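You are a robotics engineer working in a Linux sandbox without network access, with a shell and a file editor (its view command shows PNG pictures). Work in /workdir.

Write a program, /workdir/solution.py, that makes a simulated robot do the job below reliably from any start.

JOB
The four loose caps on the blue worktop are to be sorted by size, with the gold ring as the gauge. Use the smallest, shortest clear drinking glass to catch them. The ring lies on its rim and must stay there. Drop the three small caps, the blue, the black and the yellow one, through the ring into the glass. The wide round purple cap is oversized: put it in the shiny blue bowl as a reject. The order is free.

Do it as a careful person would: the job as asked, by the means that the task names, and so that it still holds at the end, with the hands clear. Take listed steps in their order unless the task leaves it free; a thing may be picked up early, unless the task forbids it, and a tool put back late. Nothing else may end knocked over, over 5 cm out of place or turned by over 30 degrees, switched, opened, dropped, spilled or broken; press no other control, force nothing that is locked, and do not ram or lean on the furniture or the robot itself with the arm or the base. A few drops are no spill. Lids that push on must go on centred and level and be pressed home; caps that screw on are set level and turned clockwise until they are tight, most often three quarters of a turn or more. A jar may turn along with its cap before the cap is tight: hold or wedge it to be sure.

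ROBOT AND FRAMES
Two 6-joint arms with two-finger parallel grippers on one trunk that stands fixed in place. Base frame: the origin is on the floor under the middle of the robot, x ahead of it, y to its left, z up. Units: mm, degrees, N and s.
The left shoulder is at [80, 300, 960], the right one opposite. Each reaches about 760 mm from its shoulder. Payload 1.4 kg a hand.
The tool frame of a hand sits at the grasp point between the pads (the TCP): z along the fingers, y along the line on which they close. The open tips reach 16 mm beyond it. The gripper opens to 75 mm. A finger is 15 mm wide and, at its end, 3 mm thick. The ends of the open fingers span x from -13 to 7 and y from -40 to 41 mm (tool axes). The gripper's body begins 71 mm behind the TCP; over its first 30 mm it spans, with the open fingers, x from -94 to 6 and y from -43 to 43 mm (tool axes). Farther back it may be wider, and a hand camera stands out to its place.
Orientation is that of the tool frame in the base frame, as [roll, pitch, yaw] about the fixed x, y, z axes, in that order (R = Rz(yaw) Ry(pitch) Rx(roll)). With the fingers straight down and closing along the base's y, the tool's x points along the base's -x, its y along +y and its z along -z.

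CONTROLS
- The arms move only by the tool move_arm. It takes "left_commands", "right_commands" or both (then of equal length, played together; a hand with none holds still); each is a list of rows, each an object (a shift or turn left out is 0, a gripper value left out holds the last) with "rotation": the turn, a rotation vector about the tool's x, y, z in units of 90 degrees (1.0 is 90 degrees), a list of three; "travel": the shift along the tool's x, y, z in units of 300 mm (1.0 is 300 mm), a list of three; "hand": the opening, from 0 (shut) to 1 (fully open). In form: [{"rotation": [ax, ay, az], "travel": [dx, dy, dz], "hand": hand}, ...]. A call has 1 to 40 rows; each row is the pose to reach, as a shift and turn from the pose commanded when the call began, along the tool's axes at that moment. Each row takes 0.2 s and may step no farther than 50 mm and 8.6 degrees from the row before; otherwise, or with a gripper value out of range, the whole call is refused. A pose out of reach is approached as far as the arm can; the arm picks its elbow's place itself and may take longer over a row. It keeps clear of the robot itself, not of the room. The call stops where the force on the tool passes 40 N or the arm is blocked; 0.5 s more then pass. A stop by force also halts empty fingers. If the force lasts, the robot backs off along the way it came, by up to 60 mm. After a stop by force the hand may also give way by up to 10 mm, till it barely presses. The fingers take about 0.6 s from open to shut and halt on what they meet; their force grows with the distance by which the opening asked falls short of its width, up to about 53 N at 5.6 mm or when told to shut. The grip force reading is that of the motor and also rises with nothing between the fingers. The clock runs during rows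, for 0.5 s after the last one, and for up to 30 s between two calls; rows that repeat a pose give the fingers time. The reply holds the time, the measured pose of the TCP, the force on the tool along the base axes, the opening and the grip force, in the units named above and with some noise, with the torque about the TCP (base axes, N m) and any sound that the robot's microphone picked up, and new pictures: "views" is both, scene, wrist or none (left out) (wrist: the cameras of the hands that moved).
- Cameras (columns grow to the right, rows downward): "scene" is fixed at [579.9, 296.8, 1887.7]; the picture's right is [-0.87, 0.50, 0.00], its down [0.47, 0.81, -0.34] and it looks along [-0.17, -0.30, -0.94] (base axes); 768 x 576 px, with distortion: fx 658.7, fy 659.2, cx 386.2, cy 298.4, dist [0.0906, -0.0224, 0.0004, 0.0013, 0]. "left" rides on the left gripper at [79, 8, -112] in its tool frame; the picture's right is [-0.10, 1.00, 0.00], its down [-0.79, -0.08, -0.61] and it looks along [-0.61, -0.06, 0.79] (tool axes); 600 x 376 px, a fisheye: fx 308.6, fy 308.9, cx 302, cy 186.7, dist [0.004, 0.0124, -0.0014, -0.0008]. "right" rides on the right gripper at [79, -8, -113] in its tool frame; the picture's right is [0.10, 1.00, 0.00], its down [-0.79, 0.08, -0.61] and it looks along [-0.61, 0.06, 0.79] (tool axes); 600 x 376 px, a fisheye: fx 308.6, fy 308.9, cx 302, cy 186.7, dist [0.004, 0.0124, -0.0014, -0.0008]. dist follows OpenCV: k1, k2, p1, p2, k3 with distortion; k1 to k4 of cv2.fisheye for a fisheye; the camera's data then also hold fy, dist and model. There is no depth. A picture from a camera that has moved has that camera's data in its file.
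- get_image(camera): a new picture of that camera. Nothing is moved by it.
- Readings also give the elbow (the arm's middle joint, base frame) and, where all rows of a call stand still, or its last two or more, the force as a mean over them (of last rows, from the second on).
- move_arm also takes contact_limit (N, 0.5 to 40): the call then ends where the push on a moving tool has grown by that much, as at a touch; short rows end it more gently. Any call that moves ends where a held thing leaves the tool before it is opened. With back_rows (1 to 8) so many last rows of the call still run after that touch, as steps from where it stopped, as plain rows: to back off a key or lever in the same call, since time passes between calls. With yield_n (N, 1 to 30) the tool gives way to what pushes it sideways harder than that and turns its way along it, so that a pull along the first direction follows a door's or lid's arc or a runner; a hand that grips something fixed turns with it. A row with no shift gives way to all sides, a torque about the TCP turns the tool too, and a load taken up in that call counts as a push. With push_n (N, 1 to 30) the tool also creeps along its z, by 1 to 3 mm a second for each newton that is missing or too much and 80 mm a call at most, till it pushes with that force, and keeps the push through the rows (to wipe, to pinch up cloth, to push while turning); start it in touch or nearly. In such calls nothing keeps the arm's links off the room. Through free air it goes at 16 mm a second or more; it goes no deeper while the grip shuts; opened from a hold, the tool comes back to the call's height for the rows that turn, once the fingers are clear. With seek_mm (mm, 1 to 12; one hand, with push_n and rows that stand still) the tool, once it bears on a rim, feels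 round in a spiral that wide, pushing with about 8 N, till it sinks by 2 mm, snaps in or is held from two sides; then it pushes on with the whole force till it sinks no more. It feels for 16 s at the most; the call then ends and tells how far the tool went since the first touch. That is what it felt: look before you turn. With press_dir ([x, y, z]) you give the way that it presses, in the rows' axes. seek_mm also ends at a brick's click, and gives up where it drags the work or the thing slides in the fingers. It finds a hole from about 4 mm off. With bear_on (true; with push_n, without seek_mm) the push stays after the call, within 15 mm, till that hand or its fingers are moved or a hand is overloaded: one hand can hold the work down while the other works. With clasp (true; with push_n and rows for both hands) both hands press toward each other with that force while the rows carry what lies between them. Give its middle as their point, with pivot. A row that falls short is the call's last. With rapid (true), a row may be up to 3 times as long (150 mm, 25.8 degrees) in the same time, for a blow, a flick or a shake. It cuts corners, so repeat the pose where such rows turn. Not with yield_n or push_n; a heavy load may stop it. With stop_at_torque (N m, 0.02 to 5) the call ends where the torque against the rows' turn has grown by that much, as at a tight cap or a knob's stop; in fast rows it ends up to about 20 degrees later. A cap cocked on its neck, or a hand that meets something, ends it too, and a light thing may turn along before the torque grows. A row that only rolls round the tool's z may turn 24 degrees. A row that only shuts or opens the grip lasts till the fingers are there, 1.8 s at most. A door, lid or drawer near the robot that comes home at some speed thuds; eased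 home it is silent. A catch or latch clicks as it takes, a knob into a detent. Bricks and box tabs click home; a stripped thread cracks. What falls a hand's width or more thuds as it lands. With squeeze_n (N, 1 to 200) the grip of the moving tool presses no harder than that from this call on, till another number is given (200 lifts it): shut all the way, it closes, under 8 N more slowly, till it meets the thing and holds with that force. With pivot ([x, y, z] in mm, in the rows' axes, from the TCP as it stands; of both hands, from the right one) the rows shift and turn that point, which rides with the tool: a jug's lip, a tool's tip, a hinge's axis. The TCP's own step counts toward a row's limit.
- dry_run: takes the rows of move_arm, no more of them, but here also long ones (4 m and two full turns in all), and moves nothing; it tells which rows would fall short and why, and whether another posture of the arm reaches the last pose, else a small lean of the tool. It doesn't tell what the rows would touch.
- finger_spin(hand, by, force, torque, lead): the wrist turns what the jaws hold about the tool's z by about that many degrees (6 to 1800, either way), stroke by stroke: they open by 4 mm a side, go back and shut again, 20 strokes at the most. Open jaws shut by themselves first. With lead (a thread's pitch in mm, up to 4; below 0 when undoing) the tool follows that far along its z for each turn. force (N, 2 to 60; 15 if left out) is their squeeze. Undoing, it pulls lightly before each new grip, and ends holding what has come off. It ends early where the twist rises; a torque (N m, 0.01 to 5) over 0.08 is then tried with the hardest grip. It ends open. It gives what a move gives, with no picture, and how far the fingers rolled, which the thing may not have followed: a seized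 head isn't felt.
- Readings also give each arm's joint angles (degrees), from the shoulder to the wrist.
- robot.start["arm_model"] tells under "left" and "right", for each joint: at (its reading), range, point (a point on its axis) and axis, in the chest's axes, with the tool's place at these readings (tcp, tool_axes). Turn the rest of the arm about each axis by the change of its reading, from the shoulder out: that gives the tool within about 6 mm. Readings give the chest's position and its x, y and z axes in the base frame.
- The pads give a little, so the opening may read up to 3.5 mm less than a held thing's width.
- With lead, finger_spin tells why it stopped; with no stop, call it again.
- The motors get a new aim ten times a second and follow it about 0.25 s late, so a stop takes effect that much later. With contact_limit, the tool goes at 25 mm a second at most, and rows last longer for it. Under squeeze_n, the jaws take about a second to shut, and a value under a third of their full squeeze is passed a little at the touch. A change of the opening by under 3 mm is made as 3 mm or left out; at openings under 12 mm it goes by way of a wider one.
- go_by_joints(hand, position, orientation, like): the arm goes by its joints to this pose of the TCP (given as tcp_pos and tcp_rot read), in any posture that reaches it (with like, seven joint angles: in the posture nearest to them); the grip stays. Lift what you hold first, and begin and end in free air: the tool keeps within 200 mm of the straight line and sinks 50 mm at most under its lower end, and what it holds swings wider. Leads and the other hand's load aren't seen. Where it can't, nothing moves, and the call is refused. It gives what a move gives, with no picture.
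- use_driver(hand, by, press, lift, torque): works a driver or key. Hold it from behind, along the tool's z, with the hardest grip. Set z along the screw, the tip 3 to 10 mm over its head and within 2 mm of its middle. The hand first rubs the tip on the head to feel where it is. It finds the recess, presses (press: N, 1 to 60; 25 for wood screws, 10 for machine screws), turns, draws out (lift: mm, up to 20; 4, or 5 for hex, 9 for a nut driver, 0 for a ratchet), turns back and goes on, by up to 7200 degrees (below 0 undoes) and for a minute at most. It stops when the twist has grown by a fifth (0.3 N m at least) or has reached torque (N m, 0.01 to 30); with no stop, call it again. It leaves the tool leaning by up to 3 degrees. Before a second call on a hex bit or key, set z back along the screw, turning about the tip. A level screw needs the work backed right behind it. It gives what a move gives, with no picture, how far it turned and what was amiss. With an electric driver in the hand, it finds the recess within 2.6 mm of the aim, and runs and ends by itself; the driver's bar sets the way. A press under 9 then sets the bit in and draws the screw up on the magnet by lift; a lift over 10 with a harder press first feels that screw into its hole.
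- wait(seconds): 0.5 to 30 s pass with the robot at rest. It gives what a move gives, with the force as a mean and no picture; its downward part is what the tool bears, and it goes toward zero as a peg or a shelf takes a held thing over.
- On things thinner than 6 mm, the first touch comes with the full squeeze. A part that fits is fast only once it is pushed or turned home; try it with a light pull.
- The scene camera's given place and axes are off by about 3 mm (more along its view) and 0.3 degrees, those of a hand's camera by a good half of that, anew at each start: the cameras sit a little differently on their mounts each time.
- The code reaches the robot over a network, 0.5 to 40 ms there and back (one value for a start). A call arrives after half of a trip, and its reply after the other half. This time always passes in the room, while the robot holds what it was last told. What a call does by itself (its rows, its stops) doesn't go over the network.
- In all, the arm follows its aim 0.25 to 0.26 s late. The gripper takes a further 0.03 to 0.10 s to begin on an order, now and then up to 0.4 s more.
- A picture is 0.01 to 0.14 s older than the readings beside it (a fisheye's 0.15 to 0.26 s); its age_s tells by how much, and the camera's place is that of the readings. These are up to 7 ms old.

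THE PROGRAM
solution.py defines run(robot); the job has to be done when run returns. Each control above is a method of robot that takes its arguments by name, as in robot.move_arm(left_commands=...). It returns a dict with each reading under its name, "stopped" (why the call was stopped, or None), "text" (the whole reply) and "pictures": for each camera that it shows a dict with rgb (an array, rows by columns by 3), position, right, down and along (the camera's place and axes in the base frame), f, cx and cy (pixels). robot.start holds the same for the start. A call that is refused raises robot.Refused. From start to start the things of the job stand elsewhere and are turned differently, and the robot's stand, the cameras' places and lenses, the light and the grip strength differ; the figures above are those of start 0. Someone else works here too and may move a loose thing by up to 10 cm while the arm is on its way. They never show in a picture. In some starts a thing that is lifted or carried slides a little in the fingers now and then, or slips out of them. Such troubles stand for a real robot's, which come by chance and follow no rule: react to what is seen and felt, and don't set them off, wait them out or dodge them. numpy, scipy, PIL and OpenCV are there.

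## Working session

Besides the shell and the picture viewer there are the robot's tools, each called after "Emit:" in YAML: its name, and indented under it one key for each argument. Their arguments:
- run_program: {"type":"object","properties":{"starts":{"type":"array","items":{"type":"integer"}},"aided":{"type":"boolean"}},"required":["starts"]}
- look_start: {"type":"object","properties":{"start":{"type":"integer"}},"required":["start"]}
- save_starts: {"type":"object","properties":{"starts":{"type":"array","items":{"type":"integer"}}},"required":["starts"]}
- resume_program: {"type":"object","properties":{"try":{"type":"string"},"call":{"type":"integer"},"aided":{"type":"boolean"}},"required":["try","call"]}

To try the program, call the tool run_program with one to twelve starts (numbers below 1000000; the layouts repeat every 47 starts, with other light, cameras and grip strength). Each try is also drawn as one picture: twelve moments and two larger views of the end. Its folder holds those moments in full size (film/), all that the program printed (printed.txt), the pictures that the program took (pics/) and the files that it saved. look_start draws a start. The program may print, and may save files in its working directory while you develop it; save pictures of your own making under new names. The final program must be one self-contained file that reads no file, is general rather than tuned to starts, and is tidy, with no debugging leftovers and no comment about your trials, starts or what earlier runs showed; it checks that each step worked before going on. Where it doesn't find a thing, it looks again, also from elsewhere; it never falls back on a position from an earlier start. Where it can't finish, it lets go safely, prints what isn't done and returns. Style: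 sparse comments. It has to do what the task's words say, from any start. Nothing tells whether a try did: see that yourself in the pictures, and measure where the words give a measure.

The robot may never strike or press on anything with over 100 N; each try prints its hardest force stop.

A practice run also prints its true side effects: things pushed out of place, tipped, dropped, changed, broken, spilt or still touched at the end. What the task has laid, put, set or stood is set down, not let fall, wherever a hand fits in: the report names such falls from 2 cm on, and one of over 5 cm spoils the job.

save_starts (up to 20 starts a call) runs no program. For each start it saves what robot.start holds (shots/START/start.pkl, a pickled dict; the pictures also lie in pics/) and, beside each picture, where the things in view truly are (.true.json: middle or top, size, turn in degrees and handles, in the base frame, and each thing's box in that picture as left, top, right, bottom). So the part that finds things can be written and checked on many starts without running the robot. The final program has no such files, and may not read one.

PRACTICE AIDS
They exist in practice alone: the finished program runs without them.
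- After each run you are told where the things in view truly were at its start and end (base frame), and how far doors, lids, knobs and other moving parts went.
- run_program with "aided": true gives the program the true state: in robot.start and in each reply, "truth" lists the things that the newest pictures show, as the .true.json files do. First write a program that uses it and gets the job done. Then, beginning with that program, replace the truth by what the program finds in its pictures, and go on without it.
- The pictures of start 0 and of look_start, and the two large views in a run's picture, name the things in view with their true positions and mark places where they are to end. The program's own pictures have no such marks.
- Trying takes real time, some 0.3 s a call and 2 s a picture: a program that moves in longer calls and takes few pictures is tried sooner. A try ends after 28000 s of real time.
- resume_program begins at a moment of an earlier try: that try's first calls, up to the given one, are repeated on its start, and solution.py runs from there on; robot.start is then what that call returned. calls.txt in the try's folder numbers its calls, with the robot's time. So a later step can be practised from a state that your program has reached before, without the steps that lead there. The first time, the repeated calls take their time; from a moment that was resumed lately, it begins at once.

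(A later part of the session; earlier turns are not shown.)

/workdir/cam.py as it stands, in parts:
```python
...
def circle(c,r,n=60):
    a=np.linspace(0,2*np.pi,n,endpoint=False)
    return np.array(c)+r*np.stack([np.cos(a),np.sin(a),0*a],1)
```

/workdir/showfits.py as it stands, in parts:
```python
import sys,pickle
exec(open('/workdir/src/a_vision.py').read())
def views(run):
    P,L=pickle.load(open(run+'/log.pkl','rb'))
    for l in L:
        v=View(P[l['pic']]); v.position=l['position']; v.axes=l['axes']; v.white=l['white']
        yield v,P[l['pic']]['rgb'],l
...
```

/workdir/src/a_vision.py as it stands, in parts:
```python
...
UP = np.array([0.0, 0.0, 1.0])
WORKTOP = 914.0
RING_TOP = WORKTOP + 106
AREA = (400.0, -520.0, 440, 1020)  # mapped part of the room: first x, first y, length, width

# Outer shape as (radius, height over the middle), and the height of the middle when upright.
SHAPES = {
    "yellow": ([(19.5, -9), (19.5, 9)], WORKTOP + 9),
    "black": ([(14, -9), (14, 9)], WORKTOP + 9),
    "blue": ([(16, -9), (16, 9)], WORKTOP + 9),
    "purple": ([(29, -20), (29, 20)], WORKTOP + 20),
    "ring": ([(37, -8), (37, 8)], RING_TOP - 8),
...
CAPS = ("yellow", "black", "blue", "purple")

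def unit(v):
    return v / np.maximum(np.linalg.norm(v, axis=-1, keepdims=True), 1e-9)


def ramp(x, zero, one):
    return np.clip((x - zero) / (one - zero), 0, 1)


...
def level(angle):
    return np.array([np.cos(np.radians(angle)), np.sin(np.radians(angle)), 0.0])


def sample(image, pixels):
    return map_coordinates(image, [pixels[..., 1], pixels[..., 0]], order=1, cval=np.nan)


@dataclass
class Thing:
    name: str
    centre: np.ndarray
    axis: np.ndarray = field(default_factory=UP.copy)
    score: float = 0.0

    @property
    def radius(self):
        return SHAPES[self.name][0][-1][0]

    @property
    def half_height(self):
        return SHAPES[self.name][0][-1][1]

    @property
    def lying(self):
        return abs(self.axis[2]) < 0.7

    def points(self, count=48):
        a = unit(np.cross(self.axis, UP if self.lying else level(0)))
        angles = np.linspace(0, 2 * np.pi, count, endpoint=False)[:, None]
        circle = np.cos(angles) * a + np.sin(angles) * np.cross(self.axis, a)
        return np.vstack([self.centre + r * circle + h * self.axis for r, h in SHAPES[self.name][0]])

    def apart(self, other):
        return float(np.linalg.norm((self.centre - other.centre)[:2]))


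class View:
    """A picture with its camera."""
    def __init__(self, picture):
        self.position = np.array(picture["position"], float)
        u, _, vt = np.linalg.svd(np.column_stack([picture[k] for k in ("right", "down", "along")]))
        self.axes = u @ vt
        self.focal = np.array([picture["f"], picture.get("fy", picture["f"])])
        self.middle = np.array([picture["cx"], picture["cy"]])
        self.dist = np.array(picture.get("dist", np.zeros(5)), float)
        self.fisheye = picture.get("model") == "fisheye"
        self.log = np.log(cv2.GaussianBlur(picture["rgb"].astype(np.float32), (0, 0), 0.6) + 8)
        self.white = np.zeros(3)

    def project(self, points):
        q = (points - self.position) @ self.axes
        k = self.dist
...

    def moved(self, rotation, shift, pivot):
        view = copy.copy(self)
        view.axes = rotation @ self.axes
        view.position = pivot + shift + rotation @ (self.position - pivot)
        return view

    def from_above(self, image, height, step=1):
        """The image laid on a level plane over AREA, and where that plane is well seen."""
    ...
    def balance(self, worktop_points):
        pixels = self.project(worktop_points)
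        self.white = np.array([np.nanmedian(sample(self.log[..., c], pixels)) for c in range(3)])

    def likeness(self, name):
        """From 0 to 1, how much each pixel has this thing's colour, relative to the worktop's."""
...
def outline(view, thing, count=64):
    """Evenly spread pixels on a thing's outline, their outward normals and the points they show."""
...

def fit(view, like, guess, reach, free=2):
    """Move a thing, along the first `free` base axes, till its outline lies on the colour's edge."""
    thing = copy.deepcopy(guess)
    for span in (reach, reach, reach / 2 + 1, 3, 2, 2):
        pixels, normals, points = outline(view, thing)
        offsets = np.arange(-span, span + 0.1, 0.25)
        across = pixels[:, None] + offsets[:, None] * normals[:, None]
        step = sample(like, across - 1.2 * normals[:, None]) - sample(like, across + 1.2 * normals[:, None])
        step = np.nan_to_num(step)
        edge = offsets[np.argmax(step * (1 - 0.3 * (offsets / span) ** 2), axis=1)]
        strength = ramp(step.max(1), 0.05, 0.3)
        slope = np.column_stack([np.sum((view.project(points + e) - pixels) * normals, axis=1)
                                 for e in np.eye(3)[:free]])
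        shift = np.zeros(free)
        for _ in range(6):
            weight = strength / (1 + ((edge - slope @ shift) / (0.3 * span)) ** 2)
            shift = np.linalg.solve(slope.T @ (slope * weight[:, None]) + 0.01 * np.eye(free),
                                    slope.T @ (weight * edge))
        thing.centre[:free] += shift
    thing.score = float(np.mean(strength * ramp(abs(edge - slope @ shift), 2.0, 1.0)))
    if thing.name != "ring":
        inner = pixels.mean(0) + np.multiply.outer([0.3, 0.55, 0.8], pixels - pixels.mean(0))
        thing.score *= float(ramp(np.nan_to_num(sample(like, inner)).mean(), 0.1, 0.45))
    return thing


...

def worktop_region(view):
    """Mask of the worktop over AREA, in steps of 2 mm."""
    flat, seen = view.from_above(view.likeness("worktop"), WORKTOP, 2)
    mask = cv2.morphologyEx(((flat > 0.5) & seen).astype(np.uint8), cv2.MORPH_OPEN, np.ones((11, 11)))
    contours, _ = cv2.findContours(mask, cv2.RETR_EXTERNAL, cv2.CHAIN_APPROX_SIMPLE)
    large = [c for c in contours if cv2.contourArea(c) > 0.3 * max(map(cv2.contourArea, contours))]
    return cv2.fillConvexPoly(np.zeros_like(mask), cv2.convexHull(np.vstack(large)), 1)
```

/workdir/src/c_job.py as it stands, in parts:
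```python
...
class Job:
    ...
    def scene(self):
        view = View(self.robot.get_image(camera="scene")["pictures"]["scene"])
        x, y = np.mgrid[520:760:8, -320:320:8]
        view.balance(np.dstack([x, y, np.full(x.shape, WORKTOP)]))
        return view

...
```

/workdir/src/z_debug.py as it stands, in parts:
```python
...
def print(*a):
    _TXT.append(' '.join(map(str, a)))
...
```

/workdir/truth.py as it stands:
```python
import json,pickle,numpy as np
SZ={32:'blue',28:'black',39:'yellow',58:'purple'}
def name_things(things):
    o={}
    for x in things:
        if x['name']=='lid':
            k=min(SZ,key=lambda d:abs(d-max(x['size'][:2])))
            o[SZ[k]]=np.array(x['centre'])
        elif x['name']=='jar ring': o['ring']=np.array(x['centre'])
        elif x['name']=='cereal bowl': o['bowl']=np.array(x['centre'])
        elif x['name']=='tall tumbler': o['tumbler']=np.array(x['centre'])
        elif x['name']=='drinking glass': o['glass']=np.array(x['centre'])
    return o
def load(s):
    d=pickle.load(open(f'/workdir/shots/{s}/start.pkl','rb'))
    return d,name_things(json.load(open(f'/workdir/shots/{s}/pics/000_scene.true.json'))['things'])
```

```bash
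cd /workdir && cat > t_tumb.py <<'E'
import sys; sys.path.insert(0,'src')
from a_vision import *
from truth import load
ims=[]
for s in range(0,60,2):
    d,o=load(s); v=View(d['pictures']['scene']); rgb=d['pictures']['scene']['rgb']
    t=o.get('tumbler',o['blue']+[10,-210,71]); c=v.project(t+[0,0,20.]); sc=2
    M=np.array([[sc,0,150-sc*c[0]],[0,sc,150-sc*c[1]]])
    im=cv2.warpAffine(np.ascontiguousarray(rgb[:,:,::-1]),M,(300,300),flags=cv2.INTER_CUBIC)
    cv2.putText(im,f"{s} {v.position.round().astype(int)}",(2,14),0,.45,(0,255,255),1); ims.append(im)
cv2.imwrite('v/a.png',np.vstack([np.hstack(ims[i:i+6]) for i in range(0,30,6)]))
E
python3 t_tumb.py
```

```text
(no output)
```

View /workdir/v/a.png

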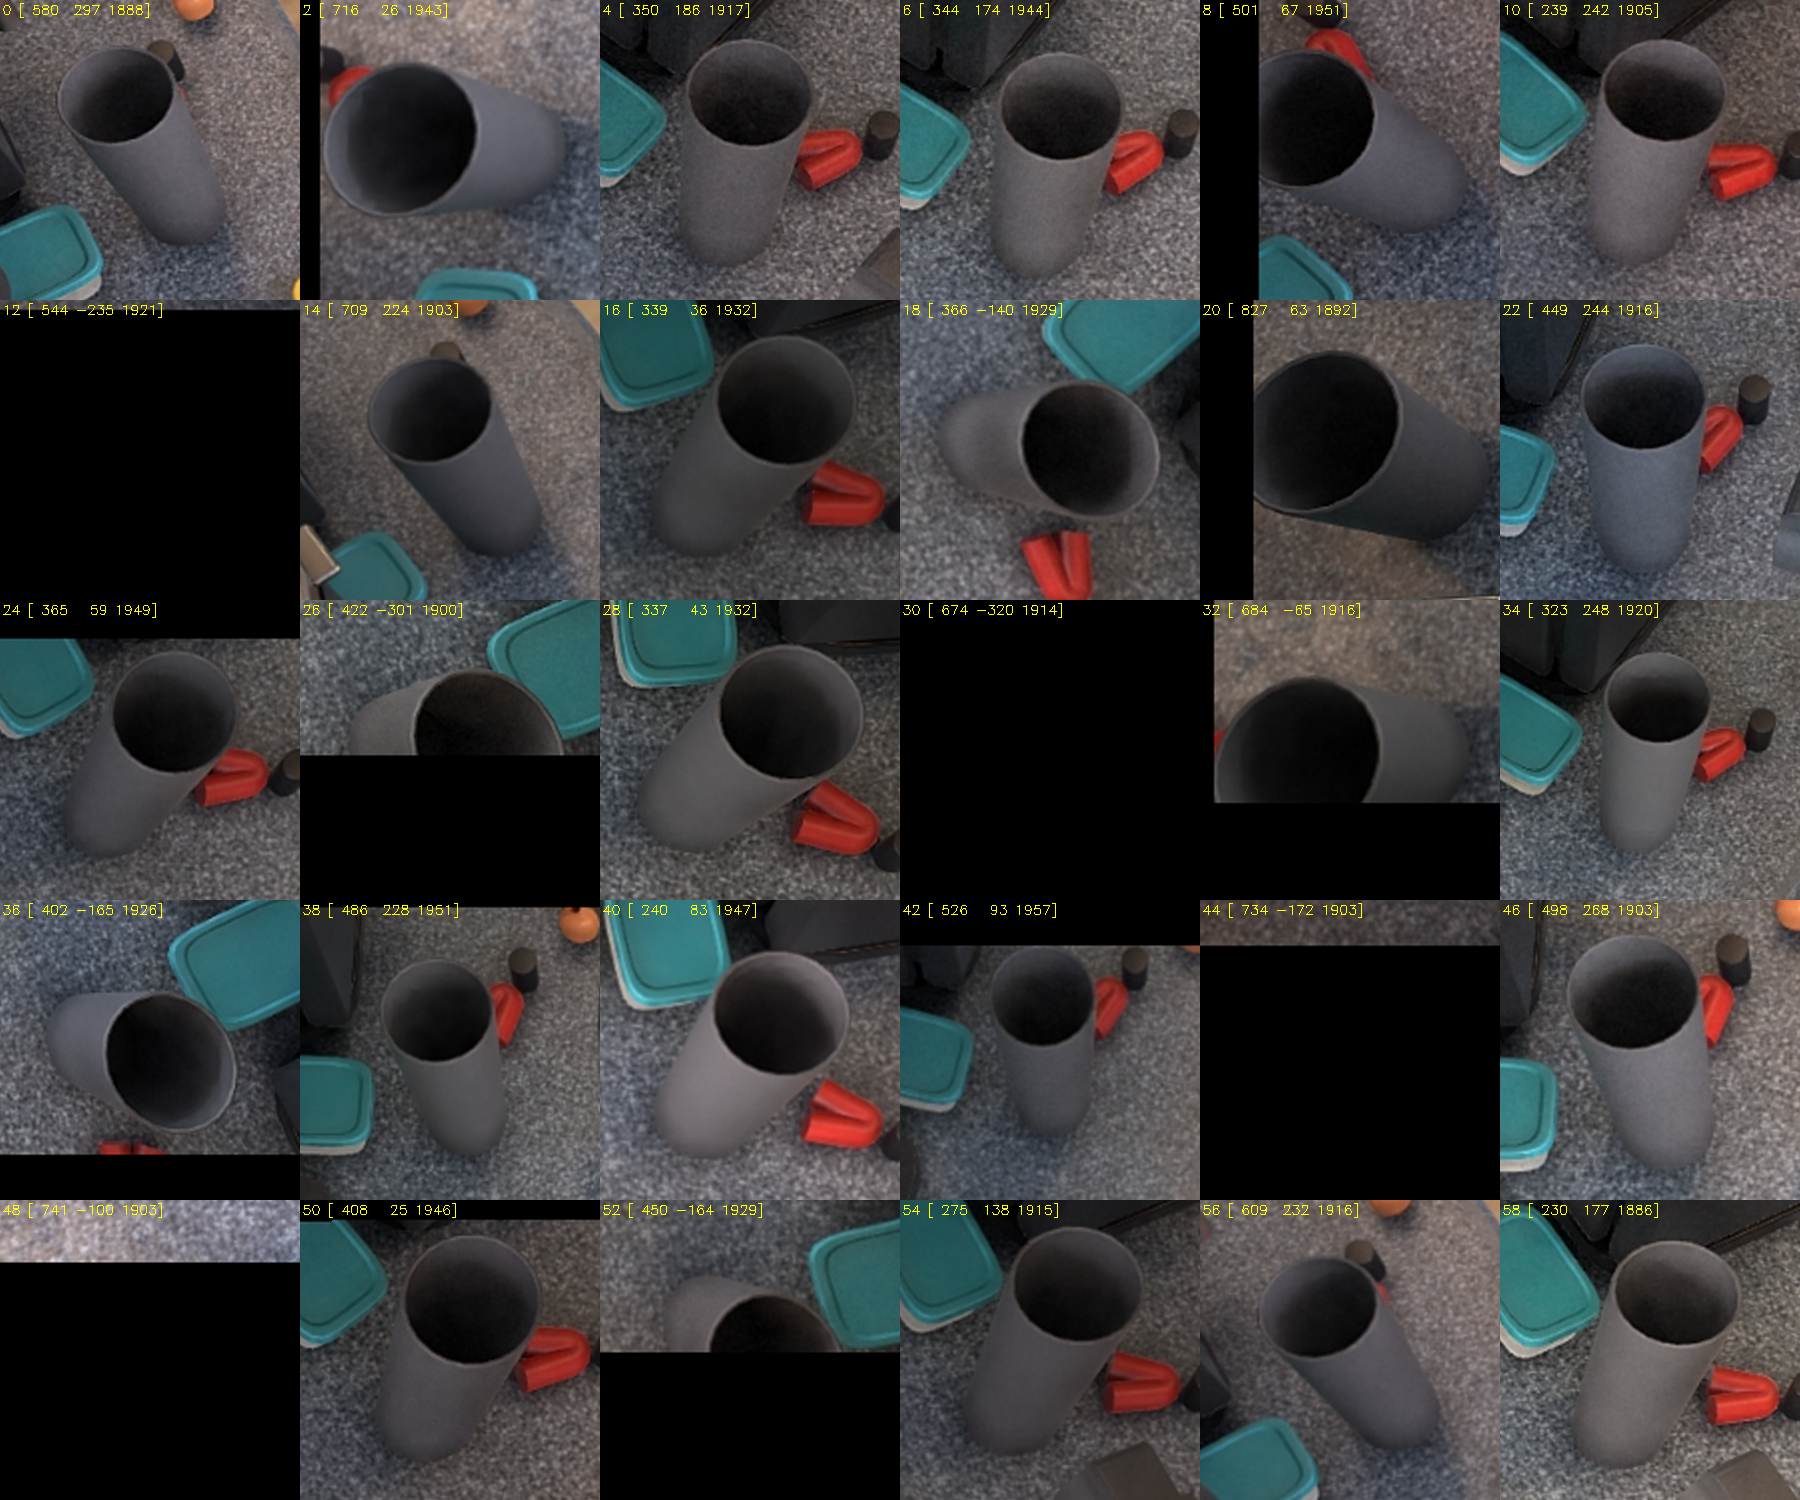

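```bash
cd /workdir && cat > t_prof.py <<'E'
from showfits import *
np.set_printoptions(precision=2,suppress=True,linewidth=200)
for run in ('runs/007_start1','runs/007_start9'):
  for v,rgb,l in views(run):
    n=l['name']
    if n not in CAPS: continue
    like=v.likeness(n); r0,h=SHAPES[n][0][-1]; keep=SHAPES[n]
    t=Thing(n,l['out'].copy())
    px,nm,pts=outline(v,t); off=np.arange(-6,6.1,.25)
    ac=px[:,None]+off[:,None]*nm[:,None]
    step=sample(like,ac-1.2*nm[:,None])-sample(like,ac+1.2*nm[:,None]); e=px+off[step.argmax(1)][:,None]*nm
    def res(x):
        r,ft,fb,dz=x[2:]
        SHAPES[n]=([(r-fb,-h),(r,-h+fb),(r,h-ft+dz),(r-ft,h+dz)],0)
        p=v.project(Thing(n,t.centre+[x[0],x[1],0]).points(96)).astype(np.float32)
        hull=cv2.convexHull(p)
        return np.r_[[cv2.pointPolygonTest(hull,tuple(map(float,q)),True) for q in e],dz*3]
    s=least_squares(res,[0.1,0.1,r0,1.5,1,0.01],diff_step=None,loss='soft_l1',f_scale=.5,x_scale=1,jac=lambda x:np.column_stack([(res(x+d*.1)-res(x-d*.1))/.2 for d in np.eye(6)]))
    SHAPES[n]=keep
    print(n,s.x,np.median(abs(s.fun)).round(2))
E
python3 t_prof.py
```

```text
yellow [-0.05  0.07 18.74  2.39 -0.41 -0.15] 0.36
black [-1.06 -0.65 13.43  2.06  1.19  0.07] 0.33
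blue [ 0.05 -0.13 15.47  1.78 -0.28  0.01] 0.24
purple [-0.25  0.14 28.31  1.75 -0.37  0.22] 0.22
yellow [-0.86 -0.16 18.8   1.98  0.14 -0.05] 0.25
black [-1.69 -0.87 13.39  2.02  1.91  0.02] 0.45
blue [ 0.04 -0.19 15.43  1.31 -0.31  0.  ] 0.28
purple [-0.32  0.17 28.25  1.8  -0.34  0.17] 0.2
```

```bash
cd /workdir && cp -r src src_v1 && python3 - <<'E'
import re
s=open('src/a_vision.py').read()
a=s.index('# Outer shape as'); b=s.index('def unit(')
s=s[:a]+'''# Radius, half height, and height of the middle when upright.
SIZES = {
    "ring": (35.5, 8, RING_TOP - 8),
    "bowl": (68, 28, WORKTOP + 28),
    "yellow": (19, 9, WORKTOP + 9),
    "black": (13.5, 9, WORKTOP + 9),
    "blue": (15.5, 9, WORKTOP + 9),
    "purple": (28.4, 20, WORKTOP + 20),
}
GOAL = {"yellow": "ring", "black": "ring", "blue": "ring", "purple": "bowl"}
FLAT = np.eye(3)[:2]


'''+s[b:]
a=s.index('    @property\n    def radius'); b=s.index('    def apart(')
s=s[:a]+'''    @property
    def radius(self):
        return SIZES[self.name][0]

    @property
    def half_height(self):
        return SIZES[self.name][1]

    @property
    def lying(self):
        return abs(self.axis[2]) < 0.7

    def points(self):
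        r, h = self.radius, self.half_height
        profile = {"ring": [(r, -h), (r, h)], "bowl": [(33, -h), (50, -14), (60, 3), (r, h)]}
        return np.vstack([circle(self.centre + height * self.axis, self.axis, radius)
                          for radius, height in profile.get(self.name, [(r, -h), (r, h - 2), (r - 2, h)])])

'''+s[b:]
s=s.replace('''@dataclass
class Thing:''','''def circle(centre, axis, radius):
    a = unit(np.cross(axis, UP if abs(axis[2]) < 0.7 else level(0)))
    angles = np.linspace(0, 2 * np.pi, 48, endpoint=False)[:, None]
    return centre + radius * (np.cos(angles) * a + np.sin(angles) * np.cross(axis, a))


@dataclass
class Thing:''')
s=s.replace('''        self.white = np.zeros(3)

''','''        self.white = np.zeros(3)
        self.located = not self.fisheye

''',1)
s=s.replace('''    def moved(self, rotation, shift, pivot):''','''    def scale(self, point):
        """Pixels per mm at this point."""
        return self.focal[0] / np.linalg.norm(point - self.position)

    def moved(self, rotation, shift, pivot):''')
a=s.index('def fit('); b=s.index('def worktop_region')
s=s[:a]+'''def fit(view, like, guess, reach, ways=FLAT, stiffness=0.01):
    """Move a thing along these directions, by about `reach` at most, till its outline lies on the colour's edge."""
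    thing, moved, scale = copy.deepcopy(guess), np.zeros(len(ways)), view.scale(guess.centre)
    for span in np.maximum(scale * reach * np.array([1, 1, 0.6, 0.3, 0, 0]), 1.5 + scale):
        pixels, normals, points = outline(view, thing)
        offsets = np.arange(-span, span + 0.1, 0.25)
        across = pixels[:, None] + offsets[:, None] * normals[:, None]
        step = sample(like, across - 1.2 * normals[:, None]) - sample(like, across + 1.2 * normals[:, None])
        shown = ~np.isnan(step).any(1)
        step = np.nan_to_num(step) * shown[:, None]
        edge = offsets[np.argmax(step * (1 - 0.3 * (offsets / span) ** 2), axis=1)]
        strength = ramp(step.max(1), 0.05, 0.3)
        slope = np.column_stack([np.sum((view.project(points + way) - pixels) * normals, axis=1) for way in ways])
        shift = np.zeros(len(ways))
        for _ in range(6):
            weight = strength / (1 + ((edge - slope @ shift) / (0.3 * span)) ** 2)
            shift = np.linalg.solve(slope.T @ (slope * weight[:, None]) + stiffness * np.eye(len(ways)),
                                    slope.T @ (weight * edge) - stiffness * moved)
        moved += shift
        thing.centre = guess.centre + moved @ ways
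    on_edge = strength * ramp(abs(edge - slope @ shift), 1.6 + 0.6 * scale, 0.8 + 0.3 * scale)
    thing.score = float(on_edge.sum() / max(shown.sum(), 0.6 * len(shown)))
    if thing.name != "ring":
        inner = sample(like, pixels.mean(0) + np.multiply.outer([0.3, 0.55, 0.8], pixels - pixels.mean(0)))
        thing.score *= float(ramp(np.nansum(inner) / max(np.isfinite(inner).sum(), 1), 0.1, 0.45))
    return thing


def fit_any_way_up(view, like, guess, reach):
    """Like fit, but a cap may also lie on its side."""
    radius, _, middle = SIZES[guess.name]
    best = fit(view, like, Thing(guess.name, np.r_[guess.centre[:2], middle]), reach)
    if guess.name in GOAL and best.score < 0.85:
        ray = view.position - guess.centre
        centre = guess.centre + ray * (WORKTOP + radius - guess.centre[2]) / ray[2]
        lying = max((fit(view, like, Thing(guess.name, centre, level(a)), reach) for a in range(0, 180, 15)),
                    key=lambda thing: thing.score)
        if lying.score > max(best.score + 0.1, 0.65):
            return lying
    return best


def blobs(view, like, name, region):
    """The most likely places of a thing, by a round filter on the view from above."""
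    radius, half_height, middle = SIZES[name]
    flat, seen = view.from_above(like, middle + half_height * (name == "bowl"), 2)
    half = int(radius / 2) + 8
    r = 2 * np.hypot(*np.mgrid[-half:half + 1, -half:half + 1])
    inside = (r < radius) & (r > (radius - 8 if name == "ring" else -1))
    outside = (abs(r - radius) < 14) & ~inside
    response = cv2.filter2D(flat * seen, -1, inside / inside.sum() - outside / outside.sum()) * seen * region
    peaks = np.argwhere((response == maximum_filter(response, 9)) & (response > 0.1))
    peaks = sorted(peaks, key=lambda p: -response[tuple(p)])[:6]
    return [Thing(name, np.array([AREA[0] + 2 * i, AREA[1] + 2 * j, middle])) for i, j in peaks]


def colour_inside(view, name, goal):
    """How much of a cap's colour shows in the glass or the bowl, as a share of the cap's own area."""
    radius, top = (22, WORKTOP + 65) if goal.name == "ring" else (50, WORKTOP + 50)
    ends = [np.r_[goal.centre[:2], height] for height in (WORKTOP + 7, top)]
    pixels = view.project(np.vstack([circle(end, UP, radius) for end in ends]))
    coloured = cv2.morphologyEx((view.likeness(name) > 0.5).astype(np.uint8), cv2.MORPH_OPEN, np.ones((5, 5)))
    inside = cv2.fillConvexPoly(np.zeros_like(coloured), cv2.convexHull(pixels.astype(np.int32)), 1)
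    return np.sum(coloured & inside) / (np.pi * (SIZES[name][0] * view.scale(ends[0])) ** 2)


'''+s[b:]
open('src/a_vision.py','w').write(s)
E
cat > t_scene.py <<'E'
import sys,time; sys.path.insert(0,'src')
from a_vision import *
from truth import load
np.set_printoptions(precision=2,suppress=True,linewidth=200)
R={k:[] for k in SIZES}; t0=time.time()
for s in range(60):
    d,o=load(s); v=View(d['pictures']['scene'])
    x,y=np.mgrid[520:760:8,-320:320:8]; v.balance(np.dstack([x,y,x*0+WORKTOP]))
    reg=worktop_region(v); top=v.likeness('worktop')
    for k in SIZES:
        like=v.likeness(k); c=blobs(v,like,k,reg)
        f=[fit_any_way_up(v,like,b,6) for b in c]
        for t in f:
            px,nm,_=outline(v,t); t.around=np.nanmean(sample(top,px+np.multiply.outer([5,8,11],nm)*v.scale(t.centre)))
        if k in GOAL: f=[t for t in f if np.linalg.norm((t.centre-o['ring'])[:2])>35]
        good=[t for t in f if np.linalg.norm((t.centre-o[k])[:2])<18]; bad=[t for t in f if np.linalg.norm((t.centre-o[k])[:2])>=18]
        g=max(good,key=lambda t:t.score,default=None); b=max(bad,key=lambda t:t.score,default=None)
        gs=g.score if g else 0; bs=b.score if b else 0
        R[k].append((gs,bs,g.around if g else 0))
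        if gs-bs<.15 or (g and g.lying): print(s,k,round(gs,2),g and (g.lying,round(g.around,2)),round(bs,2),b and (b.lying,round(b.around,2),(b.centre-o['blue']).round()))
for k,r in R.items():
    r=np.array(r); print(k,'true',np.percentile(r[:,0],[0,5,50]),'false',np.percentile(r[:,1],[50,95,100]),'around',np.percentile(r[:,2],[0,5,50]))
print(time.time()-t0)
E
python3 t_scene.py 2>&1 | sed 's/np.float32//g; s/np.float64//g; s/np\.//g; s/array//g'
```

```text
8 black 0.81 (False_, (0.79)) 0.77 (True_, (0.5), ([-157.,  307.,    4.]))
20 black 0.95 (False_, (1.0)) 0.83 (False_, (0.43), ([-30.,  99.,   0.]))
35 black 0.94 (False_, (1.0)) 0.81 (False_, (0.84), ([ -32., -338.,    0.]))
38 black 1.0 (False_, (1.0)) 0.86 (False_, (0.8), ([ -33., -340.,    0.]))
40 black 0.88 (False_, (0.84)) 0.77 (False_, (0.82), ([ -34., -338.,    0.]))
49 black 0.97 (False_, (1.0)) 0.84 (False_, (0.81), ([ -37., -339.,    0.]))
59 black 1.0 (False_, (1.0)) 0.86 (False_, (0.82), ([ -35., -340.,    0.]))
ring true [0.82 0.96 1.  ] false [0.35 0.42 0.45] around [0.65 0.69 0.81]
bowl true [0.47 0.51 0.68] false [0.13 0.23 0.26] around [0.63 0.66 0.9 ]
yellow true [0.76 0.97 1.  ] false [0.26 0.49 0.54] around [0.68 0.96 1.  ]
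black true [0.81 0.89 0.98] false [0.65 0.83 0.86] around [0.76 0.8  1.  ]
blue true [0.98 1.   1.  ] false [0.48 0.63 0.7 ] around [0.81 0.99 1.  ]
purple true [0.85 0.95 0.99] false [0.3  0.45 0.72] around [0.85 0.97 1.  ]
66.59943628311157
```

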